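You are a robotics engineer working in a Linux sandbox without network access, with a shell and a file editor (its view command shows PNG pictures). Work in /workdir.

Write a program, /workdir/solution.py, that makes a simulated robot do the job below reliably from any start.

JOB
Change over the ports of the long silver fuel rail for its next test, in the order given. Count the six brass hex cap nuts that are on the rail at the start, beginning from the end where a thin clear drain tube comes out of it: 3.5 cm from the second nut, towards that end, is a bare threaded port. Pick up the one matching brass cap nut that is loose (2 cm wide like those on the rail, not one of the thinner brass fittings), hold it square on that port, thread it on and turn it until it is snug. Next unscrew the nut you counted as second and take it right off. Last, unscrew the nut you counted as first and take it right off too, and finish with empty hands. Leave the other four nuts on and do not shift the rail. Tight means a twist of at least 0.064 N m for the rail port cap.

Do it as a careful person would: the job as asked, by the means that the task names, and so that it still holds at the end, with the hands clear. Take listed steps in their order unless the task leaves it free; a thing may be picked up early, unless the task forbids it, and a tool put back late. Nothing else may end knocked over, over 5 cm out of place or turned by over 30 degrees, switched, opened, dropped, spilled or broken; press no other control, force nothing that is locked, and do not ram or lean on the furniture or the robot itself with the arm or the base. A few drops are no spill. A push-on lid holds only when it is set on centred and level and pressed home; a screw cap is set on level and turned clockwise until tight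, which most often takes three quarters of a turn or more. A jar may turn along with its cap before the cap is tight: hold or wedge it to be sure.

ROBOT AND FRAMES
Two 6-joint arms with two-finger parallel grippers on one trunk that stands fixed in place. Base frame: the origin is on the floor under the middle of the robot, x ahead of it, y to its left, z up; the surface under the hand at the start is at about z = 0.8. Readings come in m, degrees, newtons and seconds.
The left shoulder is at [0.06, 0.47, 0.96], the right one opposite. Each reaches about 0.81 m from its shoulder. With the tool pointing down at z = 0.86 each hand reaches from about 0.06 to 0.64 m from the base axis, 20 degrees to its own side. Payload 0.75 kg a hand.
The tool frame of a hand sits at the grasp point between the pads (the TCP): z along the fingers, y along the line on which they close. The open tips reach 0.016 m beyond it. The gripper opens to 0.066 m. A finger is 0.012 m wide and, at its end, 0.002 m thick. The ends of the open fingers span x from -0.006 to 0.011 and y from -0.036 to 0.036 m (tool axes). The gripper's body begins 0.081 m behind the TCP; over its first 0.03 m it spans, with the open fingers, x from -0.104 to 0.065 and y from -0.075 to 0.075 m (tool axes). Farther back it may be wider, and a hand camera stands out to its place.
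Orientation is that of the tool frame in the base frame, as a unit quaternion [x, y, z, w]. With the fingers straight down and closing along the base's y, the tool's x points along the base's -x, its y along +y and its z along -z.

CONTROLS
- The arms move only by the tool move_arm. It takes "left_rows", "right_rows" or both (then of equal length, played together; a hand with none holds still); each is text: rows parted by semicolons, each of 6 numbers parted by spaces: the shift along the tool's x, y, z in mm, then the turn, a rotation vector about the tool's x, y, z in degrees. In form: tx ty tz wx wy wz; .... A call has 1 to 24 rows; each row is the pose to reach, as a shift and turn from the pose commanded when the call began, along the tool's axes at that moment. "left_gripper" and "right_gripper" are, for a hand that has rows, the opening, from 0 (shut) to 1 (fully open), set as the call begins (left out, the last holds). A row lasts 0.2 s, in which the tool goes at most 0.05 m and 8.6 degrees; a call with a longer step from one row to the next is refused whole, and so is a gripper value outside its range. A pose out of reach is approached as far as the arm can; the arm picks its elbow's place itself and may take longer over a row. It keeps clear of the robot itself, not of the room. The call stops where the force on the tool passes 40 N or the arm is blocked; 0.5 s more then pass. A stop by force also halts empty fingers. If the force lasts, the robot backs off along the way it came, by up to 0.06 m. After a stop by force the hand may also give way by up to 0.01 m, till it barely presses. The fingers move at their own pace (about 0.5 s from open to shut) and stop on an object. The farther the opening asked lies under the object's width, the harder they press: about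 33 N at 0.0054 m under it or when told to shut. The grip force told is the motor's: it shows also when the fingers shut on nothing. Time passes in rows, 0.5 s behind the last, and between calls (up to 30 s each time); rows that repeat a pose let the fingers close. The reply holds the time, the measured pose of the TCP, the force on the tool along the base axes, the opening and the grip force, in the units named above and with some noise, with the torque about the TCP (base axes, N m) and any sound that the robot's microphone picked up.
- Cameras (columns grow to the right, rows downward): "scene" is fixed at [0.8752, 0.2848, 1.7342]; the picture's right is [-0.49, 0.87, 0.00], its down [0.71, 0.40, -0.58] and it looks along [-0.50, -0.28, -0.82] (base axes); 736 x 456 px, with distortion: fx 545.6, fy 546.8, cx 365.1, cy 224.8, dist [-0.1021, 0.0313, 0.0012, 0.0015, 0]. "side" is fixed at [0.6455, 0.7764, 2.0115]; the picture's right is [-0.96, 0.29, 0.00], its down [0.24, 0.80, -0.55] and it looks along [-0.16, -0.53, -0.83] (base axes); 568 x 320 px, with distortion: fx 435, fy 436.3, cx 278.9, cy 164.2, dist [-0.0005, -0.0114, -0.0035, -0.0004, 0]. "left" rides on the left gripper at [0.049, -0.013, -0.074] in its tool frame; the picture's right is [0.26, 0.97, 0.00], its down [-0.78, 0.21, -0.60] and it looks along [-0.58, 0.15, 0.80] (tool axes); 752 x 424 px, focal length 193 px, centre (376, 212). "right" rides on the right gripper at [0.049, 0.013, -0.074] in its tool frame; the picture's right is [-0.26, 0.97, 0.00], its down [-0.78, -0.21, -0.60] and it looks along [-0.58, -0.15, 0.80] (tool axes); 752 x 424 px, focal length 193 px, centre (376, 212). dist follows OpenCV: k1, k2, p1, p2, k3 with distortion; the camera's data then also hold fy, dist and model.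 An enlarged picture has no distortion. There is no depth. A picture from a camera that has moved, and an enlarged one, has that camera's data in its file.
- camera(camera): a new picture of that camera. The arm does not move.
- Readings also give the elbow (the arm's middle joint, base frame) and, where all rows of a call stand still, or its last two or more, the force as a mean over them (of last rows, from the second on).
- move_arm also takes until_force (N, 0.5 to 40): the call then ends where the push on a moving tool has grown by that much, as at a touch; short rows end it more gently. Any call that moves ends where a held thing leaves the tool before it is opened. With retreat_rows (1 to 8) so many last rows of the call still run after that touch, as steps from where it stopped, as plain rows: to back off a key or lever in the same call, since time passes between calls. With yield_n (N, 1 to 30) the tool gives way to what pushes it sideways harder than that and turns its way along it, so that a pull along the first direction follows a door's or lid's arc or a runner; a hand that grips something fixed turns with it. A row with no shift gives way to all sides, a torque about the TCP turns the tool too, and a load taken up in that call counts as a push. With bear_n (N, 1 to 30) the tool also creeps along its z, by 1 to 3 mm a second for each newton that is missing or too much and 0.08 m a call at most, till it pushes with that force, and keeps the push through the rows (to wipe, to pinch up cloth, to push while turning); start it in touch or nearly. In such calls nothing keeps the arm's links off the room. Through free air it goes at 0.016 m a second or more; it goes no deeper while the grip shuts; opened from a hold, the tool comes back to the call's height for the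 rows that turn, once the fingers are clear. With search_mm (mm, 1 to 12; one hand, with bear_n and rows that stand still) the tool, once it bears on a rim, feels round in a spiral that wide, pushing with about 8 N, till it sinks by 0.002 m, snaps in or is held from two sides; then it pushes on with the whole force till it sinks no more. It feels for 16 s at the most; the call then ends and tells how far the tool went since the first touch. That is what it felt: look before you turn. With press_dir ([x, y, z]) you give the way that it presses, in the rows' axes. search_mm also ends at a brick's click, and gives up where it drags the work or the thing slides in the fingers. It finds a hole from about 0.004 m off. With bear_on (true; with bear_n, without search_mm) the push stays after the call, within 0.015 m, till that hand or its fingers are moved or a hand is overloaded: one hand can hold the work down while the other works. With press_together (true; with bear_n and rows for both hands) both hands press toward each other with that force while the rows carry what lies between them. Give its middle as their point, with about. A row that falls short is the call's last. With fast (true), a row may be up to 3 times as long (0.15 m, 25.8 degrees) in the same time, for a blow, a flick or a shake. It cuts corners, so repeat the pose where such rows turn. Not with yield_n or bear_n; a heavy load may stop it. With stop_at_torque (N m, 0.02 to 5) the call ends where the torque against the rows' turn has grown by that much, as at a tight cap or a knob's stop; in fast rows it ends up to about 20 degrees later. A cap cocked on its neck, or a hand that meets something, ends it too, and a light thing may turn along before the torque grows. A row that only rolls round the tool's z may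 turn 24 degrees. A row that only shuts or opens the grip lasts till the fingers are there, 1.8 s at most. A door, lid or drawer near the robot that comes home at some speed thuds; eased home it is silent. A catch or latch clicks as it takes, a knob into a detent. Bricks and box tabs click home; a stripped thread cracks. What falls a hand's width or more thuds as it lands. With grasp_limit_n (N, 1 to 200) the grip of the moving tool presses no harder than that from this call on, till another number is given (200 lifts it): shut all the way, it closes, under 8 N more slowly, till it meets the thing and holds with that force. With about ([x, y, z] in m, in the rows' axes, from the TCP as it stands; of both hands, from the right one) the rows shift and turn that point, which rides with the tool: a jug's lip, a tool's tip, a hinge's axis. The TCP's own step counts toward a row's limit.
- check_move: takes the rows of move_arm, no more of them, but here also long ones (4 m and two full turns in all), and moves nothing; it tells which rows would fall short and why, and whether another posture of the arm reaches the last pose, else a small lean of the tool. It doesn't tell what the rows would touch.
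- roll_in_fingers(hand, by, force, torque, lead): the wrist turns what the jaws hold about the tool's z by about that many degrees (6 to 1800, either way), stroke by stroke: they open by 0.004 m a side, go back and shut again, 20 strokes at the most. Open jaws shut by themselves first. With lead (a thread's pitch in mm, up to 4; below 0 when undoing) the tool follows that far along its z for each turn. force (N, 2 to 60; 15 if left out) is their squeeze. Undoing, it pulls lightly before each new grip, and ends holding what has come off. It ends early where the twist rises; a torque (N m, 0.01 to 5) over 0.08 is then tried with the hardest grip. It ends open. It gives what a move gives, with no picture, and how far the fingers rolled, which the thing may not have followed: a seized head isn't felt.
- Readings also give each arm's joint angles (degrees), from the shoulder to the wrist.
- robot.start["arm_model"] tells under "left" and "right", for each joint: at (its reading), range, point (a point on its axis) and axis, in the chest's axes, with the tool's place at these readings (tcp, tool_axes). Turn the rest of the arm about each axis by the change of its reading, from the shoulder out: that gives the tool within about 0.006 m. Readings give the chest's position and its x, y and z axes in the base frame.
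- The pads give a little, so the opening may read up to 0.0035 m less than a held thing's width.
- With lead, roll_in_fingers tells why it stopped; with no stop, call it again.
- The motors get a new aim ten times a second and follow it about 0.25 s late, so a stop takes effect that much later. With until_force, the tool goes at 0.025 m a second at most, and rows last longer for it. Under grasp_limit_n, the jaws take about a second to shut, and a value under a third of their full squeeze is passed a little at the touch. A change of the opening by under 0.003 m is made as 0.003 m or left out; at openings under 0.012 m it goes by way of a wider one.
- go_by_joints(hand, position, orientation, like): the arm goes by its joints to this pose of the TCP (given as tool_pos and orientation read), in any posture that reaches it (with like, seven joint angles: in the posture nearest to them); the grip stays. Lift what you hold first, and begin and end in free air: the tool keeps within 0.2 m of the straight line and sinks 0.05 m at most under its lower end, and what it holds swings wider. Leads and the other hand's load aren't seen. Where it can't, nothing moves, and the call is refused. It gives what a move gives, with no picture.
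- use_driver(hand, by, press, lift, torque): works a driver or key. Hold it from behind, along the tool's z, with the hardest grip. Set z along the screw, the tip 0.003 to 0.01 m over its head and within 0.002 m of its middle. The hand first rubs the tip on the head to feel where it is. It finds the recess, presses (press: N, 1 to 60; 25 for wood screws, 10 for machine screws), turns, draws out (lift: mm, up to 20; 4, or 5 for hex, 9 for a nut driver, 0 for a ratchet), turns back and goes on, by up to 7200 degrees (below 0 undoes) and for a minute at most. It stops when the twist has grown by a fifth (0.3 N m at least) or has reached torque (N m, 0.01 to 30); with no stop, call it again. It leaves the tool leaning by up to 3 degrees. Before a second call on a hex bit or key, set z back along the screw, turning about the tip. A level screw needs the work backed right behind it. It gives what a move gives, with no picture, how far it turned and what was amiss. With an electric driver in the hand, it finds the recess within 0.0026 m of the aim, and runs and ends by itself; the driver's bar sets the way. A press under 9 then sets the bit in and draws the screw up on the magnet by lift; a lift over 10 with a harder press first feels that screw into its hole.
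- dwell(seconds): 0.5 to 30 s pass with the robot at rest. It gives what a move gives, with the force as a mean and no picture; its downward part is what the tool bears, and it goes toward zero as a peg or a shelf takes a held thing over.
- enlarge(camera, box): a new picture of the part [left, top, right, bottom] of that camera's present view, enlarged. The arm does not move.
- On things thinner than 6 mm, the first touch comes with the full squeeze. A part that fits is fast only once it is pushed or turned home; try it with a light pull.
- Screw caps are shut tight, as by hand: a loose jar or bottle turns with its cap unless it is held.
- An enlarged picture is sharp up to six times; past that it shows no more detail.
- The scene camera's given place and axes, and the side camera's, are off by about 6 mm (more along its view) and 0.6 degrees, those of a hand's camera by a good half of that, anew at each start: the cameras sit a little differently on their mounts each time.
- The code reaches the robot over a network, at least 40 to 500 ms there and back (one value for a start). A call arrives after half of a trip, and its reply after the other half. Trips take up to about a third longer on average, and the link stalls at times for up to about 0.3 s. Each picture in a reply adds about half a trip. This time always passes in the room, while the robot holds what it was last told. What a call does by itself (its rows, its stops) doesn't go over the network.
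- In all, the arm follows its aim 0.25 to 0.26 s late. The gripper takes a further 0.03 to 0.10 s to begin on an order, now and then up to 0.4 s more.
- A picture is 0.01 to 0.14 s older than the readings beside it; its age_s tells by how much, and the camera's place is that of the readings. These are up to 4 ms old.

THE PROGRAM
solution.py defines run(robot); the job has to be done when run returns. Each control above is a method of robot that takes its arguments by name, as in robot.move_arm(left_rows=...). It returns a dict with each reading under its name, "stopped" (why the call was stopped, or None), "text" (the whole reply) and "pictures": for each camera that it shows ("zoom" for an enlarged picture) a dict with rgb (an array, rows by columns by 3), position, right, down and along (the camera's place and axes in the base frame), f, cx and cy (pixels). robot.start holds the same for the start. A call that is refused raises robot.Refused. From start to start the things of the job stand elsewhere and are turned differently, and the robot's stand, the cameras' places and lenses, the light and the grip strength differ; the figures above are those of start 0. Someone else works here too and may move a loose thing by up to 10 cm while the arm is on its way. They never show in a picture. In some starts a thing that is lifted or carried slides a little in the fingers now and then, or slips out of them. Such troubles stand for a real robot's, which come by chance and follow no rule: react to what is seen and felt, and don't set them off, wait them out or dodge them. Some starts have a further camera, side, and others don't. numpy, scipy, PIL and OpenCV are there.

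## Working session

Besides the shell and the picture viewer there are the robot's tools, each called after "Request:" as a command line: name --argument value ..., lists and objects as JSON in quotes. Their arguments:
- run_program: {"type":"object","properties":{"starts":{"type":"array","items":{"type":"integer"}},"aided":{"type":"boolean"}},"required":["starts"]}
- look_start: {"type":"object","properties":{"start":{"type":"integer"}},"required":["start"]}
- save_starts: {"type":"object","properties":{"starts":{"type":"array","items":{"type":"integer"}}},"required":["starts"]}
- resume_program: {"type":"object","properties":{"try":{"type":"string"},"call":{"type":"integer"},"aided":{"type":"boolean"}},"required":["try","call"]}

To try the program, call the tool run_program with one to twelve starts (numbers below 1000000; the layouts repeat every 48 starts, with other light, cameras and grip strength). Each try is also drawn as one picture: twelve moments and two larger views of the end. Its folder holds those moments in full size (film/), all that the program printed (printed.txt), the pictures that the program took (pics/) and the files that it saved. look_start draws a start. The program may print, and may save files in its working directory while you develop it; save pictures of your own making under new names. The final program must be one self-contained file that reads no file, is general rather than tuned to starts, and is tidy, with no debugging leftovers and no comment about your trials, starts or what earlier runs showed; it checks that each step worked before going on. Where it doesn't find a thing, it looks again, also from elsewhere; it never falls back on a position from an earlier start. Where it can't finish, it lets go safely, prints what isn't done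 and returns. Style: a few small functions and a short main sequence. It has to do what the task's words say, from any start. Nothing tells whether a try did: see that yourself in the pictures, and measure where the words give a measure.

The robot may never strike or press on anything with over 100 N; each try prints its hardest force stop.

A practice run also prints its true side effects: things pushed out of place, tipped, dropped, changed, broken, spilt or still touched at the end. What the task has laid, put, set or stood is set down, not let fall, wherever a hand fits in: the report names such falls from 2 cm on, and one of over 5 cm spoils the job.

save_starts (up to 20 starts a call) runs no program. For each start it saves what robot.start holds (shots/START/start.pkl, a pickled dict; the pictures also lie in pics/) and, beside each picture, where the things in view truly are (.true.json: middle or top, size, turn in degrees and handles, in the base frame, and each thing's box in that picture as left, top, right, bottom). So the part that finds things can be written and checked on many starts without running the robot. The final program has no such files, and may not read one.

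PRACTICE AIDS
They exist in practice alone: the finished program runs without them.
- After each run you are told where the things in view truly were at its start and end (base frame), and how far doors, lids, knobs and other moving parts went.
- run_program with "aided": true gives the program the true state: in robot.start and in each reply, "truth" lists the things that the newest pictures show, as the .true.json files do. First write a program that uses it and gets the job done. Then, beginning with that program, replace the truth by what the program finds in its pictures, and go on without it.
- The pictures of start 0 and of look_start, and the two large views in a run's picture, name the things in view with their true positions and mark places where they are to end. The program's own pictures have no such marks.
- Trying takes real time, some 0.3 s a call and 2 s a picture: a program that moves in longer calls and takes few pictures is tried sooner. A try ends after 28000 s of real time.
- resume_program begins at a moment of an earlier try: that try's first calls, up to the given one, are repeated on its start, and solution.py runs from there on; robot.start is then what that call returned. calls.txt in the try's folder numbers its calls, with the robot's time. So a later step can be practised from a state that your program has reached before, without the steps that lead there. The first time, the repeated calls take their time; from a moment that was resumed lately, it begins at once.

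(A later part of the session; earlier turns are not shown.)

View /workdir/runs/027_start115/film.png

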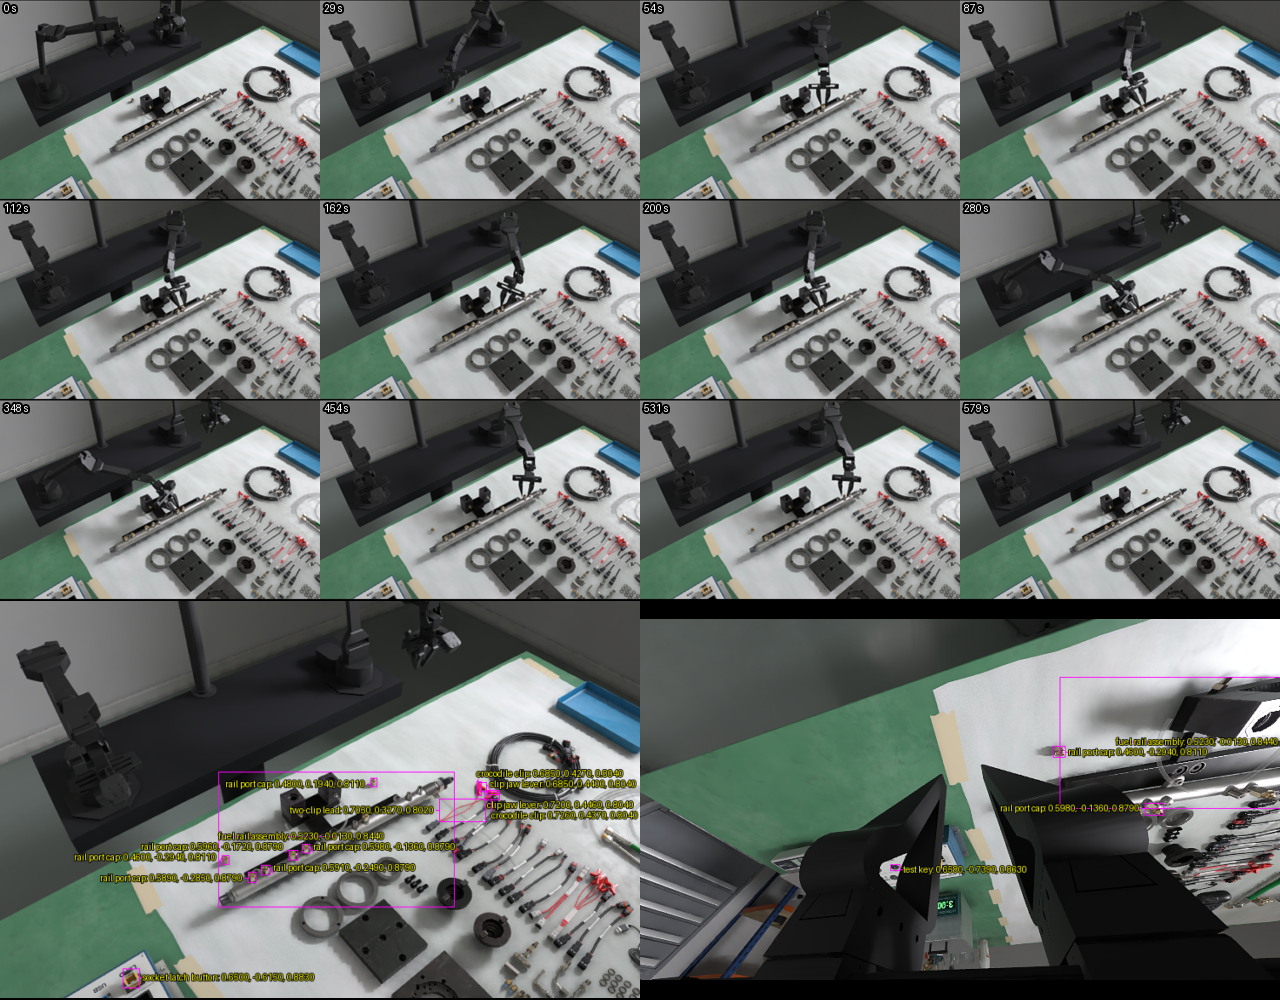

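```bash
cd /workdir; ls; wc -l src/*; cat src/a_geom.py src/b_fit.py
```

```text
dev
pics
runs
shots
solution.py
src
start0
  118 src/a_geom.py
  196 src/b_fit.py
  258 src/c_hand.py
  120 src/d_rail.py
  140 src/e_find.py
  299 src/f_job.py
 1131 total
"""Change over the fuel rail's ports: cap the bare port, then take off the second and first nuts."""
from contextlib import suppress
from itertools import permutations, product

import cv2
import numpy as np
from scipy.spatial.transform import Rotation

MM = 0.001
UP = np.array([0.0, 0.0, 1.0])


class Unfinished(Exception):
    """A step could not be done."""


# ---------------------------------------------------------------- geometry

def unit(v):
    return v / np.linalg.norm(v, axis=-1, keepdims=True)


def spin(vector):
    """Rotation matrix of a rotation vector in degrees."""
    return cv2.Rodrigues(np.radians(np.asarray(vector, float)))[0]


def turn_of(rot):
    """Rotation vector, in degrees, of a rotation matrix."""
    return Rotation.from_matrix(rot[:3, :3]).as_rotvec(degrees=True)


def swing(a, b):
    """The least rotation that takes direction a to direction b."""
    axis = np.cross(a, b)
    return spin(unit(axis + 1e-12) * np.degrees(np.arctan2(np.linalg.norm(axis), a @ b)))


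def frame(rot=np.eye(3), pos=(0, 0, 0)):
    pose = np.eye(4)
    pose[:3, :3], pose[:3, 3] = rot, pos
    return pose


def inverse(pose):
    return np.linalg.inv(pose)


def apply(pose, points):
    return np.asarray(points) @ pose[:3, :3].T + pose[:3, 3]


def about(rot, point):
    return frame(rot, point - rot @ point)


def raised(pose, height):
    return frame(pos=height * UP) @ pose


def stands(pose):
    return bool(pose[2, 2] > 0.7)


def heading(v):
    return np.degrees(np.arctan2(v[1], v[0]))


def wrap(angle, period=360):
    return (angle + period / 2) % period - period / 2


def angle_between(a, b):
    return np.degrees(np.arccos(np.clip(unit(a) @ unit(b), -1, 1)))


class View:
    """A picture without distortion, and the pose of its camera."""

    def __init__(self, rgb, lens, pose):
        self.rgb, self.lens, self.pose, self.eye = rgb, lens, pose, pose[:3, 3]

    @classmethod
    def of(cls, pic):
        lens = np.array([[pic["f"], 0, pic["cx"]], [0, pic.get("fy", pic["f"]), pic["cy"]], [0, 0, 1]])
        rgb = np.ascontiguousarray(pic["rgb"], np.uint8)
        if pic.get("dist") is not None:
            rgb = cv2.undistort(rgb, lens, np.array(pic["dist"], float))
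        axes = spin(turn_of(np.array([pic["right"], pic["down"], pic["along"]]).T))
        return cls(rgb, lens, frame(axes, pic["position"]))

    def moved(self, motion):
        return View(self.rgb, self.lens, motion @ self.pose)

    def pixels(self, points):
        p = apply(inverse(self.pose), points) @ self.lens.T
        return p[..., :2] / np.maximum(p[..., 2:], 1e-6)

    def rays(self, pixels):
        p = np.insert(np.asarray(pixels, float), 2, 1, axis=-1)
        return unit(p @ inverse(self.lens).T @ self.pose[:3, :3].T)

    def at_height(self, pixels, z):
        ray = self.rays(pixels)
        return self.eye + ray * (z - self.eye[2]) / np.minimum(ray[..., 2:], -1e-3)

    def aimed(self, point, half, grain):
        """The view turned to a point: `half` m to each side, `grain` m to the pixel."""
        n = int(half / grain)
        f = np.linalg.norm(point - self.eye) / grain
        lens = np.array([[f, 0, n], [0, f, n], [0, 0, 1]])
        rot = swing(self.pose[:3, 2], point - self.eye) @ self.pose[:3, :3]
        soft = cv2.GaussianBlur(self.rgb, (0, 0), max(0.3, 0.4 * self.lens[0, 0] / f))
        warp = lens @ rot.T @ self.pose[:3, :3] @ inverse(self.lens)
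        rgb = cv2.warpPerspective(soft, warp, (2 * n + 1, 2 * n + 1), borderMode=cv2.BORDER_REPLICATE)
        return View(rgb, lens, frame(rot, self.eye))


# ---------------------------------------------------------------- shapes (mm) and their fitting
# An edge is an array of rows: a point on it and the edge's direction there.

def ring(radius, z, n):
    a = np.arange(n) * 2 * np.pi / n
    return np.c_[radius * np.cos(a), radius * np.sin(a), np.full(n, z), -np.sin(a), np.cos(a), 0 * a]


def line(a, b, n):
    step = np.subtract(b, a)
    return np.c_[a + step * (np.arange(n)[:, None] + 0.5) / n, np.tile(unit(step), (n, 1))]


def outline(eye, low, high, n):
    """Both outlines of a cone between two (radius, z) circles."""
    slope = (high[0] - low[0]) / (high[1] - low[1])
    side = np.arccos(np.clip((low[0] + slope * (eye[2] - low[1])) / np.hypot(*eye[:2]), -1, 1))
    return np.vstack([line(*[[r * np.cos(a), r * np.sin(a), z] for r, z in (low, high)], n)
                      for a in np.arctan2(eye[1], eye[0]) + np.array([-side, side])])


def in_profile(p, heights, radii):
    return np.hypot(p[..., 0], p[..., 1]) < np.interp(p[..., 2] + 0.1, heights, radii, 0, 0) - 0.15


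class Nut:
    """Hex cap nut; the origin is under its middle, and x points out of a flat."""
    middle = np.array([0, 0, 12]) * MM
    yaws = range(0, 60, 10)
    flats = np.array([spin(60 * k * UP)[0] for k in range(6)])
    fallen = [spin(yaw * UP) @ spin([0, tipped, 0]) for tipped, yaw in product((90, 116), range(0, 360, 20))]

    @staticmethod
    def edges(eye):
        flat = [line([8.5, 4.9, 1], [8.5, 4.9, 12.1], 14)]
        flat += [line([8.5, y, corner], [8.5, 0, centre], 6)
                 for y in (-4.9, 4.9) for corner, centre in ((1, 0.25), (12.1, 12.85))]
        flats = [np.vstack(flat) @ np.kron(np.eye(2), spin(60 * k * UP)) for k in range(6)]
        return np.vstack(flats + [
            ring(2.1, 22, 24), ring(4.05, 21.5, 36), ring(4.05, 18.9, 36), ring(5.6, 18.5, 48),
            ring(7.95, 13.1, 48), ring(6.8, 0, 48), outline(eye, (4.05, 18.9), (4.05, 21.5), 3),
            outline(eye, (7.95, 13.1), (7.25, 16.1), 3), outline(eye, (7.25, 16.1), (5.6, 18.5), 3)])

    @staticmethod
    def inside(p):
        return ((p @ Nut.flats.T).max(-1) < 8.4) & in_profile(
            p, [0, 1, 12.1, 13.1, 16.1, 18.5, 18.9, 21.5, 22], [8.5, 9.8, 9.8, 7.95, 7.25, 5.6, 4.05, 4.05, 2.1])


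class Port:
    """Bare threaded port; the origin is where a seated nut has its own."""
    middle = np.array([0, 0, 4]) * MM
    yaws = [0]

    @staticmethod
    def edges(eye):
        return np.vstack([ring(3.42, 9.7, 36), ring(5.83, 9.7, 48), ring(6.54, -4.6, 48),
                          ring(9.48, -5.2, 60), outline(eye, (6.54, -4.6), (6.54, 8.85), 16)])

    @staticmethod
    def inside(p):
        return in_profile(p, [-13, -5.2, -4.6, 8.85, 9.7], [10.5, 9.48, 6.54, 6.54, 5.83])


class Fingers:
    """The two fingertips at a given opening, in the tool frame."""
    middle = np.array([3, 0, 8]) * MM
    yaws = [0]

    def __init__(self, width):
        self.half = width / MM / 2

    def edges(self, eye):
        y = self.half
        one = np.vstack([line([8.7, y, 16], [-1.15, y, 15.85], 16),
                         line([-1.15, y, 15.85], [-10.1, y + 2.4, -9.15], 24),
                         line([8.7, y + 1.65, 16], [12.6, y + 10.5, -4], 24)])
        return np.vstack([one, one * [1, -1, 1, 1, -1, 1]])

    def inside(self, p):
        x, y, back = p[..., 0], np.abs(p[..., 1]) - self.half, 16 - p[..., 2]
        return ((back > 0.2) & (x > -0.9 - 0.358 * back) & (x < 8.5 + 0.195 * back)
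                & (y > 0.2 + 0.096 * back) & (y < 1.4 + 0.443 * back))


def seen_edges(view, shape, pose, screens=()):
    """The shape's edges that neither it nor the screens, (shape, pose) pairs, hide."""
    edges = shape.edges(apply(inverse(pose), view.eye) / MM)
    points = apply(pose, edges[:, :3] * MM)
    sight = points[:, None] + unit(view.eye - points)[:, None] * np.geomspace(0.5, 50, 30)[:, None] * MM
    clear = np.ones(len(edges), bool)
    for solid, place in [(shape, pose), *screens]:
        clear &= ~solid.inside(apply(inverse(place), sight) / MM).any(1)
    return edges[clear]


def drawn(view, edges, pose):
    """Pixels of edge points, and the edges' normals in the picture."""
    at = view.pixels(apply(pose, edges[:, :3] * MM))
    along = view.pixels(apply(pose, (edges[:, :3] + 0.01 * edges[:, 3:]) * MM)) - at
    return at, unit(along[:, ::-1] * [1, -1] + 1e-12)


def sample(image, at):
    return cv2.remap(image, at.astype(np.float32), None, cv2.INTER_LINEAR)


def peaks(image, floor=-1):
    """Pixels of the local maxima above a floor, the highest first."""
    found = np.argwhere((image == cv2.dilate(image, np.ones((7, 7)))) & (image > floor))
    return found[np.argsort(-image[tuple(found.T)]), ::-1]


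def edge_field(rgb, blur):
    """Per pixel: the gradient's doubled direction (two numbers, 1 long on a clear edge) and strength."""
    soft = cv2.GaussianBlur(np.sqrt(rgb.astype(np.float32)), (0, 0), blur)
    gx, gy = cv2.Sobel(soft, -1, 1, 0), cv2.Sobel(soft, -1, 0, 1)
    power = (gx * gx + gy * gy).sum(2)
    scale = power + max(1.0, 3 * np.percentile(power, 40))
    return np.dstack([(gx * gx - gy * gy).sum(2) / scale, (2 * gx * gy).sum(2) / scale, np.sqrt(power)])


def doubled(normals):
    return np.c_[normals[:, 0] ** 2 - normals[:, 1] ** 2, 2 * normals.prod(1)]


def rough_poses(view, shape, guess, reach, screens, size):
    """The poses within reach of the guess whose edges agree best with the picture."""
    grain, middle = 0.3 * MM, apply(guess, shape.middle)
    near = view.aimed(middle, size + reach, grain)
    field = cv2.GaussianBlur(edge_field(near.rgb, 0.7)[..., :2], (0, 0), 0.9)
    n, centre = int(size / grain), near.lens[0, 2]
    away = unit(middle - view.eye)
    found = []
    for yaw in shape.yaws:
        turned = guess @ frame(spin(yaw * UP))
        edges = seen_edges(near, shape, turned, screens if reach < 6 * MM else ())
        for depth in np.linspace(-reach, reach, 1 + 2 * int(reach / (4 * MM) + 1)):
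            pose = frame(pos=depth * away) @ turned
            at, normals = drawn(near, edges, pose)
            at = np.clip(np.rint(at - centre + n).astype(int), 0, 2 * n)
            pattern = np.zeros((2 * n + 1, 2 * n + 1, 2), np.float32)
            np.add.at(pattern, (at[:, 1], at[:, 0]), doubled(normals))
            agreement = cv2.matchTemplate(field, pattern, cv2.TM_CCORR) / max(len(edges), 1)
            for x, y in peaks(agreement)[:3]:
                there = view.eye + near.rays([x + n, y + n]) * (np.linalg.norm(middle - view.eye) + depth)
                found.append((agreement[y, x], frame(pos=there - middle) @ turned))
    return [pose for _, pose in sorted(found, key=lambda item: -item[0])[:12 if shape is Port else 6]]


def refined(view, field, shape, pose, screens, give):
    """Pull the shape's edges onto the picture's; returns the agreement (up to 1) and the pose."""
    start = pose
    per_mm = view.lens[0, 0] * MM / np.linalg.norm(apply(pose, shape.middle) - view.eye)
    stiffness = np.array([0.02] * 3 + [1 / give] * 2 + [0.02 if shape is Nut else 1 / give])
    for count, span in enumerate([0.9, 0.8, 0.6, 0.5, 0.4, 0.3, 0.25, 0.2, 0.2, 0.2]):
        if count % 4 == 0:
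            edges = seen_edges(view, shape, pose, screens)
        if len(edges) < 30:
            return 0.0, pose
        span = max(span * per_mm, 1.5)
        at, normals = drawn(view, edges, pose)
        steps = np.linspace(-span, span, 31)
        got = sample(field, at[:, None] + normals[:, None] * steps[:, None])
        match = np.maximum((got[..., :2] * doubled(normals)[:, None]).sum(2), 0) ** 2
        best = (match * np.sqrt(got[..., 2]) * np.exp(-0.4 * (steps / span) ** 2)).argmax(1)
        trust = match[np.arange(len(best)), best] * (best % 30 > 0)

        def nudged(d):
            return pose @ frame(pos=d[:3] * MM) @ about(spin(d[3:]), shape.middle)

        slope = np.array([((view.pixels(apply(nudged(d), edges[:, :3] * MM)) - at) * normals).sum(1)
                          for d in 0.01 * np.eye(6)]).T / 0.01
        drift, move = np.r_[0, 0, 0, turn_of(inverse(start) @ pose)], np.zeros(6)
        for _ in range(4):
            weight = np.sqrt(trust / (1 + (3 * (steps[best] - slope @ move) / span) ** 2))
            move = np.linalg.lstsq(np.vstack([slope * weight[:, None], np.diag(stiffness)]),
                                   np.r_[steps[best] * weight, -stiffness * drift], rcond=None)[0]
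        pose = nudged(move)
    at, normals = drawn(view, edges, pose)
    return float((sample(field, at[None])[0, :, :2] * doubled(normals)).sum(1).mean()), pose


def best_of(fits):
    return max(fits, key=lambda f: f[0])


def fit(view, shape, guess, reach, screens=(), give=5.0, size=17 * MM):
    """Find a shape within `reach` m and some `give` degrees of a guess: (agreement, pose)."""
    field = edge_field(view.rgb, 1.0)
    fits = [refined(view, field, shape, pose, screens, give)
            for pose in [guess, *rough_poses(view, shape, guess, reach, screens, size)]]
    farthest = 2.3 * reach + 0.03 * np.linalg.norm(guess[:3, 3] - view.eye)
    return best_of([(0.0, guess)] + [f for f in fits if np.linalg.norm((f[1] - guess)[:3, 3]) < farthest])
```

```bash
cd /workdir; cat src/c_hand.py src/d_rail.py
```

```text
# ---------------------------------------------------------------- one arm

FULL_OPEN = 66 * MM
OPEN = 25 * MM
PAD = np.array([2, 0, 13]) * MM
TRAVEL = 1.0
BEND = 20   # with a straighter elbow, the joints' friction reads as a force near the arm's limit


def tool_axes(azimuth, lean):
    """Fingers down, then leaning their tips out towards the azimuth."""
    return spin(azimuth * UP) @ spin([0, -lean, 0]) @ np.diag([-1.0, 1.0, -1.0])


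def azimuth_of(tool):
    return heading(tool[:3, 1]) - 90


def blend(a, b, t):
    return frame(spin(turn_of(b @ inverse(a)) * t) @ a[:3, :3], a[:3, 3] + (b - a)[:3, 3] * t)


def between(a, b, step, turn=7):
    n = int(max(np.linalg.norm((b - a)[:3, 3]) / step, np.linalg.norm(turn_of(b @ inverse(a))) / turn)) + 1
    return [blend(a, b, t) for t in np.arange(1, n + 1) / n]


class Chain:
    """Kinematics of one arm, from the robot's own model. Angles are in degrees."""

    def __init__(self, start, side):
        model = start["arm_model"][side]
        chest = frame(np.transpose(start["chest axes"]), start["chest position"])
        used = np.linalg.norm(model["axis"], axis=1) > 0.5
        self.rest, self.range = np.array(model["at"])[used], np.array(model["range"])[used]
        self.points = apply(chest, model["point"])[used]
        self.axes = unit(np.array(model["axis"])[used] @ chest[:3, :3].T)
        tool = chest @ frame(np.transpose(model["tool_axes"]), model["tcp"])
        self.tool = frame(spin(turn_of(tool)), tool[:3, 3])
        self.shoulder, elbow, wrist = self.points[[1, 2, 4]]
        self.span = np.linalg.norm(elbow - self.shoulder) + np.linalg.norm(wrist - elbow)
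        self.wrist = apply(inverse(self.tool), wrist)
        self.range[2, 0] = self.rest[2] - angle_between(elbow - self.shoulder, wrist - elbow) + 4

    def links(self, angles):
        moved = [frame()]
        for axis, point, angle in zip(self.axes, self.points, angles - self.rest):
            moved.append(moved[-1] @ about(spin(axis * angle), point))
        return moved

    def pose(self, angles):
        return self.links(angles)[-1] @ self.tool

    def within(self, goal, bend):
        """The goal, drawn in until both long links lie `bend` off the line from shoulder to wrist."""
        out = apply(goal, self.wrist) - self.shoulder
        return frame(pos=unit(out) * min(self.span * np.cos(np.radians(bend)) - np.linalg.norm(out), 0)) @ goal

    def solve(self, goal, angles):
        goal = self.within(goal, 4)
        for _ in range(25):
            links = self.links(angles)
            pose = links[-1] @ self.tool
            error = np.r_[(goal - pose)[:3, 3], np.radians(turn_of(goal @ inverse(pose)))]
            if np.linalg.norm(error) < 2e-5:
                break
            axes = np.array([link[:3, :3] @ axis for link, axis in zip(links, self.axes)])
            levers = [pose[:3, 3] - apply(link, point) for link, point in zip(links, self.points)]
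            slope = np.c_[np.cross(axes, levers), axes]
            step = np.degrees(np.linalg.solve(slope @ slope.T + 1e-5 * np.eye(6), slope @ error))
            angles = np.clip(angles + step / max(1, np.abs(step).max() / 20), *self.range.T)
        return angles

    def posture(self, goal):
        """The joint angles for a goal with the elbow up and the forearm rolled least."""
        out, way = heading(apply(goal, self.wrist) - self.shoulder), np.sign(self.axes[0, 2])
        return self.solve(goal, np.array([way * out, 10, 90, 0, 70, way * wrap(out - azimuth_of(goal))]))

    def reaches(self, pose, least_bend):
        """Whether a pose leaves the elbow and the wrist bent and the shoulder off its stop."""
        out = apply(pose, self.wrist) - self.shoulder
        bend = np.degrees(np.arccos(min(np.linalg.norm(out) / self.span, 1)))
        slope = angle_between(out, UP)
        down, aside, _ = pose[:3, 2] @ spin(heading(out) * UP) @ spin([0, slope + bend, 0])
        return (np.hypot(*out[:2]) > 0.2 and bend > least_bend and slope - bend < 76
                and (down > 0.2 or abs(aside) > 0.35))

    def friction(self, pose):
        """How far each joint's aim must lead the joint to move it: one way, and the other way."""
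        wrist, tip = np.linalg.norm((apply(pose, [self.wrist, [0, 0, 0]]) - self.shoulder)[:, :2], axis=1)
        return ([-0.16, -0.2 - 3.7 * wrist - tip, -0.9, -0.15, -0.1, -0.15], [0.16, -0.4, -0.3, 0.15, 0.15, 0.15])


class Hand:
    """One arm with its gripper and camera. What it sees is told in the frame of its own readings."""

    def __init__(self, robot, side):
        self.robot, self.side, self.tilt = robot, side, np.eye(3)
        self.held = None   # the pose, in the tool's frame, of a loose nut in the fingers
        self.chain = Chain(robot.start, side)
        self.note(robot.start)
        self.camera = View.of(robot.start["pictures"][side])
        self.mount = inverse(self.pose) @ self.camera.pose
        self.home = frame(tool_axes(0, 0), self.chain.shoulder + [0.29, 0, 0.09])
        self.jump(self.home)
        self.calibrate()

    def note(self, reply):
        self.reply, self.width = reply, reply[self.side + "_width"]
        self.pose = frame(self.tilt @ Rotation.from_quat(reply[self.side + "_orientation"]).as_matrix(),
                          reply[self.side + "_tool_pos"])

    def as_read(self, pose):
        return frame(self.tilt.T @ pose[:3, :3], pose[:3, 3])

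    def level(self, resting):
        """Correct the tool's tilt by a thing at rest, if it stands upright; returns that thing's pose."""
        righting = about(swing(resting[:3, 2] if stands(resting) else UP, UP), self.pose[:3, 3])
        self.tilt, self.pose = righting[:3, :3] @ self.tilt, righting @ self.pose
        return righting @ resting

    def take_stock(self, aim):
        """Start the reckoning of the joints afresh from the readings and the pose last commanded."""
        self.angles = self.chain.solve(self.as_read(self.pose), np.delete(self.reply[self.side + "_joint angles"], 2))
        self.lead = np.clip(self.chain.solve(aim, self.angles) - self.angles, *self.chain.friction(aim))
        self.aim, self.slack = aim, np.zeros(3)

    def jump(self, goal):
        """Go by the joints through free air, as near to the goal as is easily reached."""
        goal = self.chain.within(self.as_read(goal), BEND)
        like = self.chain.posture(goal)
        try:
            self.note(self.robot.go_by_joints(hand=self.side, position=goal[:3, 3].tolist(),
                                              orientation=Rotation.from_matrix(goal[:3, :3]).as_quat().tolist(),
                                              like=np.insert(like, 2, 0).tolist()))
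            self.aim = goal
        except self.robot.Refused:
            aims = [self.aim]
            for angles in np.linspace(self.angles + self.lead, like, 9)[1:]:
                aims += between(aims[-1], self.chain.pose(angles), 30 * MM)
            self.command(aims[1:])
        self.take_stock(self.aim)

    def command(self, aims, width=None, **options):
        if width is not None:
            options[self.side + "_gripper"] = min(width / FULL_OPEN, 1.0)
        for first in range(0, len(aims), 24):
            batch = aims[first:first + 24]
            rows = [np.r_[row[:3, 3] / MM, turn_of(row)] for row in inverse(self.aim) @ np.array(batch)]
            options[self.side + "_rows"] = ";".join(" ".join(f"{v:.3f}" for v in row) for row in rows)
            self.note(self.robot.move_arm(**options))
            self.aim = batch[-1]
            if self.reply["stopped"]:
                self.take_stock(self.as_read(self.pose))
                self.aim = self.chain.pose(self.angles + self.lead)
                return

    def follow(self, path, **options):
        """Take the tool along a path from where it is, each joint's aim leading it by its friction."""
        meant, aims = self.chain.pose(self.angles), [self.aim]
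        for pose in path:
            pose = frame((meant @ inverse(self.pose) @ pose)[:3, :3], (meant - self.pose + pose)[:3, 3])
            step = self.chain.solve(pose, self.angles) - self.angles
            self.angles = self.angles + step
            self.lead = np.clip(self.lead + 15 * step, *self.chain.friction(pose))
            aims += between(aims[-1], self.chain.pose(self.angles + self.lead), 49 * MM, 8.5)
        self.command(aims[1:], **options)

    def go(self, goal, step=15 * MM, **options):
        if np.linalg.norm(turn_of(goal @ inverse(self.pose))) < 1.2:
            goal = frame(self.pose[:3, :3], goal[:3, 3])
        self.follow(between(self.pose, goal, step), **options)

    def shift(self, by, step=8 * MM):
        self.go(frame(pos=by) @ self.pose, step)

    def strain(self):
        """How far the tool is held back from where it is meant to be."""
        return (self.chain.pose(self.angles) - self.pose)[:3, 3] - self.slack

    def tare(self):
        """Take it that nothing holds the tool back now."""
        self.slack = self.slack + self.strain()

    def relax(self):
        """Draw the aim back by the strain: the tool stays where it is and stops pressing."""
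        self.angles = self.chain.solve(frame(pos=-self.strain()) @ self.chain.pose(self.angles), self.angles)
        self.command(between(self.aim, self.chain.pose(self.angles + self.lead), 20 * MM))

    def travel(self, goal):
        """Rise to the height for travel, and go over the goal."""
        if self.pose[2, 3] < TRAVEL - 20 * MM:
            self.go(self.chain.within(raised(self.pose, TRAVEL - self.pose[2, 3]), BEND), 25 * MM)
        self.jump(raised(goal, max(TRAVEL - goal[2, 3], 0)))

    def grip(self, width, force=200):
        self.command([self.aim], width, grasp_limit_n=force)

    def let_go(self):
        """Open the fingers and draw them up off the nut."""
        self.grip(OPEN)
        self.held = None
        self.shift(35 * MM * UP)

    def standing(self, place, azimuth):
        """The tool's pose that stands the held nut on a place, as upright as the gripper's body allows."""
        tool = inverse(self.held)
        excess = max(angle_between(-tool[:3, 2], UP) - 57, 0)
        return frame(spin((azimuth - azimuth_of(tool)) * UP) @ spin(excess * tool[:3, 1]), place) @ tool

    def holds(self):
        return 13 * MM < self.width < 22 * MM

    def look(self, point, half):
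        """An enlarged view of `half` m around a point."""
        wide = View(self.camera.rgb, self.camera.lens, self.pose @ self.mount)
        view = enlarged(self.robot, self.side, wide, point, half)
        return View(view.rgb, view.lens, wide.pose)

    def see(self, guess, reach, shape=Nut, screens=(), give=5, view=None):
        """The pose of a nut, or another shape, within reach of a guess."""
        view = view or self.look(apply(guess, shape.middle), reach + 18 * MM)
        score, pose = fit(view, shape, guess, reach, [(Fingers(self.width), self.pose), *screens], give)
        if score < 0.45:
            raise Unfinished(f"the {self.side} hand lost sight of the {shape.__name__.lower()}")
        return pose

    def see_held(self, view=None):
        """Look at the nut in the fingers, and note how it sits there now."""
        if not self.holds():
            self.held = None
            raise Unfinished("the nut slipped out of the fingers")
        view = view or self.look(apply(self.pose @ self.held, Nut.middle), 28 * MM)
        for tilt in (0, 12, -12, 24, -24):
            with suppress(Unfinished):
                nut = self.see(self.pose @ about(spin([0, tilt, 0]), PAD) @ self.held, 8 * MM, view=view)
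                self.held = inverse(self.pose) @ nut
                return nut
        raise Unfinished("the nut is not to be seen in the fingers")

    def calibrate(self):
        """Find where the camera sits from the look of the open fingers."""
        self.grip(FULL_OPEN)
        fingers = Fingers(self.width)
        view = self.look(apply(self.pose, fingers.middle), 42 * MM)
        score, pose = fit(view, fingers, self.pose, 10 * MM, give=0.3, size=50 * MM)
        self.mount = inverse(pose) @ view.pose


def enlarged(robot, camera, wide, point, half):
    size = np.array(wide.rgb.shape[1::-1])
    depth = apply(inverse(wide.pose), point)[2]
    extent = size / 2 * np.clip(2 * half * wide.lens[0, 0] / depth / size[1], 1 / 6, 0.95)
    at = np.clip(wide.pixels(point), extent, size - extent)
    reply = robot.enlarge(camera=camera, box=[int(v) for v in np.r_[at - extent, at + extent]])
    return View.of(reply["pictures"]["zoom"])


# ---------------------------------------------------------------- the rail, and how to get at it

TABLE = 0.8
NUTS = np.array([0, 181.7, 330.2, 366.3, 443.3, 479.5])   # mm along the rail, away from the drain end
PORT = NUTS[1] - 35
SEAT = 68                                                 # mm from the table up to a seated nut
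RIM = 9.6                                                 # mm from a seated nut up to its port's rim
THREAD = 710                                              # degrees from seated to free, about
ABOVE = 24 * MM
LEANS = (0, 10, 20, 25, 30, 35, 40, 45, 50, 55)


def brass_spots(view):
    """Pixels of small patches that are yellower than their surroundings, the clearest first."""
    light = np.log(view.rgb + np.float32(25))
    tint = np.clip(128 + 100 * (light - light[..., 2:]), 0, 255)
    red, green, _ = cv2.split(cv2.GaussianBlur(tint - cv2.medianBlur(tint.astype(np.uint8), 31), (0, 0), 1.6))
    return peaks(np.minimum(red, 2 * green) - 2 * np.maximum(green - red, 0), 10)[:40]


def nut_row(view, nuts):
    """The rail's frame from the spacing of its nuts in a view, or None."""
    spots = view.at_height(brass_spots(view), TABLE + (SEAT + 16) * MM)
    best, found = 0.73 * len(nuts), None
    for a, b in permutations(spots, 2):
        for first, last in product(nuts[:-4], nuts[-4:]):
            if abs(np.linalg.norm(b - a) / MM / (last - first) - 1) < 0.05:
                row = a + (b - a) * (np.array(nuts)[:, None] - first) / (last - first)
                count = np.exp(-(np.linalg.norm(row[:, None] - spots, axis=2).min(1) / (8 * MM)) ** 2).sum()
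                if count > best:
                    origin = row[-5] - unit(b - a) * nuts[-5] * MM
                    best, found = count, frame(spin(heading(b - a) * UP), [*origin[:2], TABLE])
    return found


class Rail:
    """The rail on its holder. Its frame is on the table under the first nut, with x along the rail."""
    # Room that the hands keep out of (mm): x from, x to, y from, y to, height.
    ROOM = np.array([[-150, 575, -20, 20, 62], [-150, -50, -26, 44, 74], [-210, -45, 0, 330, 62],
                     [-20, 460, -78, 0, 45], [130, 325, -190, -20, 68], [124, 188, -192, -126, 96],
                     [237, 301, -192, -126, 96], [255, 285, -209, -180, 62]])

    def __init__(self, pose):
        self.pose, self.nuts = pose, set(NUTS)
        self.turned = dict.fromkeys([PORT, *NUTS], 0.0)   # degrees anticlockwise, so far

    def seat(self, along):
        return self.pose @ frame(pos=np.array([along, 0, SEAT]) * MM)

    def move(self, along, nut):
        """Shift the frame so that a seat lies where its nut was seen."""
        self.pose = frame(pos=(nut - self.seat(along))[:3, 3]) @ self.pose

    def hides(self, point, eye):
        """Whether the line of sight to a point runs through a nut on the rail."""
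        tops = apply(self.pose, np.array([[along, 0, SEAT + 16] for along in NUTS]) * MM)
        return np.linalg.norm(np.cross(tops - point, unit(eye - point)), axis=1).min() < 9 * MM

    def touches(self, points, spare=None):
        """Whether any of the points is in the rail's room, leaving out the nut at `spare`."""
        p = apply(inverse(self.pose), points)[:, None] / MM
        boxed = (p[..., :2] > self.ROOM[:, [0, 2]]).all(2) & (p < self.ROOM[:, [1, 3, 4]]).all(2)
        others = [[along, 0, SEAT] for along in (PORT, *NUTS) if along != spare]
        return (boxed.any() or in_profile(p - [-36, 0, SEAT], [-10, 13], [9, 9]).any()
                or in_profile(p - others, [-10, 13.5, 15, 19, 23.5], [11, 11, 9, 7.5, 5]).any())


def gripper_hull():
    """Points on the half-open fingers and on the gripper's body, in the tool frame."""
    back, x, y, side = np.reshape(np.meshgrid(np.arange(0, 73, 3), np.linspace(0, 1, 4),
                                              np.linspace(0, 1, 4), [-1, 1]), (4, -1))
    fingers = np.c_[-1.2 - 0.36 * back + x * (9.9 + 0.55 * back),
                    side * (8.5 + 0.1 * back + y * (OPEN / MM / 2 - 6.8 + 0.35 * back)), 16 - back]
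    body = list(product(np.linspace(-104, 25, 9), np.linspace(-75, 75, 11), [-81, -111]))
    camera = [[x, y, z] for x, z in ((40, -75), (53, -67), (65, -81), (55, -97)) for y in (-25, -8, 8, 25)]
    return np.vstack([fingers, body, camera]) * MM


HULL = gripper_hull()


def grasp(nut, azimuth, lean):
    """The pose of a tool that holds a nut's hexagon between its fingertips, leaning from the nut's axis."""
    upright = frame(swing(UP, nut[:3, 2]), nut[:3, 3])
    height, pad = 7 + 6.2 * np.sin(np.radians(lean)) * nut[2, 2], PAD + [lean / 30 * MM, 0, 0]
    return upright @ frame(tool_axes(azimuth, lean), height * MM * UP) @ frame(pos=-pad)


def across_flats(nut, azimuth):
    """The nearest azimuth at which the fingers face two flats, or the sides of a nut that lies."""
    square, period = (heading(nut[:3, 0]) + 30, 60) if stands(nut) else (heading(nut[:3, 2]), 180)
    return azimuth - wrap(azimuth - square, period)


def can_hold(hand, rail, pose, spare=None, bend=BEND):
    return (all(hand.chain.reaches(hand.as_read(raised(pose, height)), bend) for height in (0, ABOVE))
            and pose[2, 2] < 0 and not rail.touches(apply(pose, HULL), spare))


def free_arc(hand, rail, along, lean, bend):
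    """The ends of the longest run of azimuths from which a hand can hold a nut on the rail."""
    nut, runs = rail.seat(along), [[]]
    for azimuth in heading(nut[:3, 3] - hand.chain.shoulder) + np.arange(-66, 67, 3):
        if can_hold(hand, rail, grasp(nut, azimuth, lean), along, bend):
            runs[-1].append(azimuth)
        else:
            runs.append([])
    run = max(runs, key=len) or [0]
    return run[0], run[-1]


def stances(hands, rail, along):
    """The hands, leans and arcs for turning a nut on the rail; long strokes with little lean come first."""
    for bend in (BEND, BEND - 3, BEND - 10):
        found = [(hand, lean, free_arc(hand, rail, along, lean, bend)) for hand in hands for lean in LEANS]
        found = [stance for stance in found if np.ptp(stance[2]) > 25]
        if found:
            return sorted(found, key=lambda s: s[1] - np.interp(np.ptp(s[2]), [0, 66, 120, 126], [0, 130, 135, 150]))
    raise Unfinished("no hand can turn the nut where the rail stands")
```

```bash
cd /workdir; cat src/e_find.py
```

```text
# ---------------------------------------------------------------- finding things

FIXED = ("scene", "side")


def clear_for(hand, hands):
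    """Send every other hand home."""
    for other in hands:
        if other is not hand and np.linalg.norm((other.pose - other.home)[:3, 3]) > 0.05:
            other.travel(other.home)


def picture(robot, camera):
    return View.of(robot.camera(camera=camera)["pictures"][camera])


def overviews(hands):
    """Fresh views of the bench: from the fixed cameras, then from the hands held out over it."""
    robot = hands[0].robot
    clear_for(None, hands)
    for camera in FIXED:
        if camera in robot.start["pictures"]:
            yield camera, picture(robot, camera)
    for (ahead, aside, lean), hand in product([(0.3, 0.08, 0), (0.45, 0.15, 30), (0.45, 0.4, 10)], hands):
        clear_for(hand, hands)
        hand.grip(FULL_OPEN)
        hand.travel(frame(tool_axes(0, lean), [ahead, np.copysign(aside, hand.home[1, 3]), TRAVEL + 0.06]))
        yield hand.side, picture(robot, hand.side)


def find_rail(hands):
    for _, view in overviews(hands):
        for roll in (0, 2, -2, 4, -4):
            pose = nut_row(view.moved(about(spin([roll, 0, 0]), view.eye)), NUTS)
            if pose is not None:
                return Rail(pose)
    raise Unfinished("the rail was not found")


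def registered(view, rail):
    """The motion that brings a view's rail onto the known one."""
    seen = nut_row(view, sorted(rail.nuts))
    return rail.pose @ inverse(seen) if seen is not None and np.abs(seen - rail.pose).max() < 0.1 else frame()


def glimpse_cap(hands, rail):
    """From afar, the pose of the cap nut that stands loose on the table, or else lies there."""
    port, others = rail.seat(PORT)[:3, 3], []
    for camera, view in overviews(hands):
        shift = registered(view, rail)
        view = view.moved(shift)
        spots = [p for p in view.at_height(brass_spots(view), TABLE + 13 * MM) if not rail.hides(p, view.eye)
                 and any(np.linalg.norm(p - hand.chain.shoulder) < 0.72 for hand in hands)]
        for place in sorted(spots, key=lambda p: np.linalg.norm(p - port))[:8]:
            zoom = enlarged(hands[0].robot, camera, view, place, 30 * MM).moved(shift)
            score, nut = resting_nut(zoom, place, np.eye(3))
            if score > (0.43 if camera in FIXED else 0.5):
                return nut
            others.append((zoom, place))
    for zoom, place in others:
        score, nut = best_of(resting_nut(zoom, place, axes) for axes in Nut.fallen)
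        if score > 0.6:
            return nut
    raise Unfinished("the loose cap nut was not found")


def resting_nut(view, place, axes):
    """How well a nut that rests with these axes near a place on the table agrees with a view, and its pose."""
    height, give = (TABLE + 12 * MM, 1) if stands(axes) else (TABLE + 8.5 * MM, 8)
    score, nut = fit(view, Nut, frame(axes, np.r_[place[:2], height] - axes @ Nut.middle), 12 * MM, give=give)
    middle = apply(nut, Nut.middle)
    return score, frame(pos=view.at_height(view.pixels(middle), height) - middle) @ nut


def hover(hand, nut, azimuth, lean):
    """Go high over a nut, to where the camera sees it past the fingers."""
    pose = grasp(nut, azimuth, max(lean, 15)) @ frame(pos=[-25 * MM, 0, 0])
    hand.travel(pose @ frame(pos=(TRAVEL - pose[2, 3]) / pose[2, 2] * UP))


def spot(hand, guess):
    """From high above, find the nut nearest to a guess."""
    middle = apply(guess, Nut.middle)
    view = hand.look(middle, 65 * MM).aimed(middle, 65 * MM, 2 * MM)
    offsets = view.at_height(brass_spots(view), middle[2]) - middle
    for offset in sorted(offsets, key=np.linalg.norm)[:3]:
        with suppress(Unfinished):
            return hand.level(hand.see(frame(pos=offset) @ guess, 14 * MM))
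    raise Unfinished(f"the {hand.side} hand does not see the nut")


def find_cap(hands, rail):
    """The pose of the loose cap nut, as the nearest hand sees it from above."""
    cap = glimpse_cap(hands, rail)
    hand = min(hands, key=lambda h: np.linalg.norm(cap[:3, 3] - h.chain.shoulder))
    out = (cap[:3, 3] - hand.chain.shoulder)[:2]
    clear_for(hand, hands)
    hover(hand, frame(pos=cap[:3, 3]), heading(out), np.interp(np.linalg.norm(out), [0.55, 0.72], [15, 35]))
    return spot(hand, cap)


def sight_rail(hand, rail, along):
    """Move the rail's frame to where this hand sees one of its nuts. The port and the second nut
    lie close together, so each is told from the other by the side on which it has a neighbour;
    this also notes which of the two are bare."""
    nut = spot(hand, rail.seat(along))
    if along == NUTS[0]:
        return rail.move(along, nut)
    twin = PORT + NUTS[1] - along
    for (seen, other), shape in product([(along, twin), (twin, along)], (Nut, Port)):
        with suppress(Unfinished):
            hand.see(frame(pos=(nut - rail.seat(seen))[:3, 3]) @ rail.seat(other), 9 * MM, shape)
            rail.nuts = rail.nuts - {other} | {seen, other if shape is Nut else seen}
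            return rail.move(seen, nut)
    raise Unfinished("the port and the second nut were not told apart")


def survey(hands, rail, along):
    """Let the hand best placed for a nut on the rail sight it from above; returns that hand."""
    hand, lean, arc = stances(hands, rail, along)[0]
    clear_for(hand, hands)
    hand.grip(OPEN)
    hover(hand, rail.seat(along), np.mean(arc), lean)
    sight_rail(hand, rail, along)
    return hand


def free_places(robot, rail, near):
    """Places of bare mat, the roomy and near ones first."""
    view = picture(robot, "scene")
    view = view.moved(registered(view, rail))
    grain, steps = 3 * MM, np.arange(-130, 131)
    grid = np.dstack([*np.meshgrid(steps, steps), 0 * np.outer(steps, steps)]) * grain + [*near[:2], TABLE]
    light = cv2.GaussianBlur(np.log(sample(view.rgb, view.pixels(grid)).min(2) + np.float32(10)), (0, 0), 1)
    bare = (light > np.percentile(light, 85) - 0.45) & (cv2.morphologyEx(light, cv2.MORPH_GRADIENT, None) < 0.1)
    room = cv2.distanceTransform(np.pad(bare, 1).astype(np.uint8), cv2.DIST_L2, 5)[1:-1:5, 1:-1:5] * grain
    places, room = grid[::5, ::5][room > 30 * MM], room[room > 30 * MM]
    return places[np.argsort(np.linalg.norm(places - near, axis=1) - 6 * np.minimum(room, 55 * MM))]
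```

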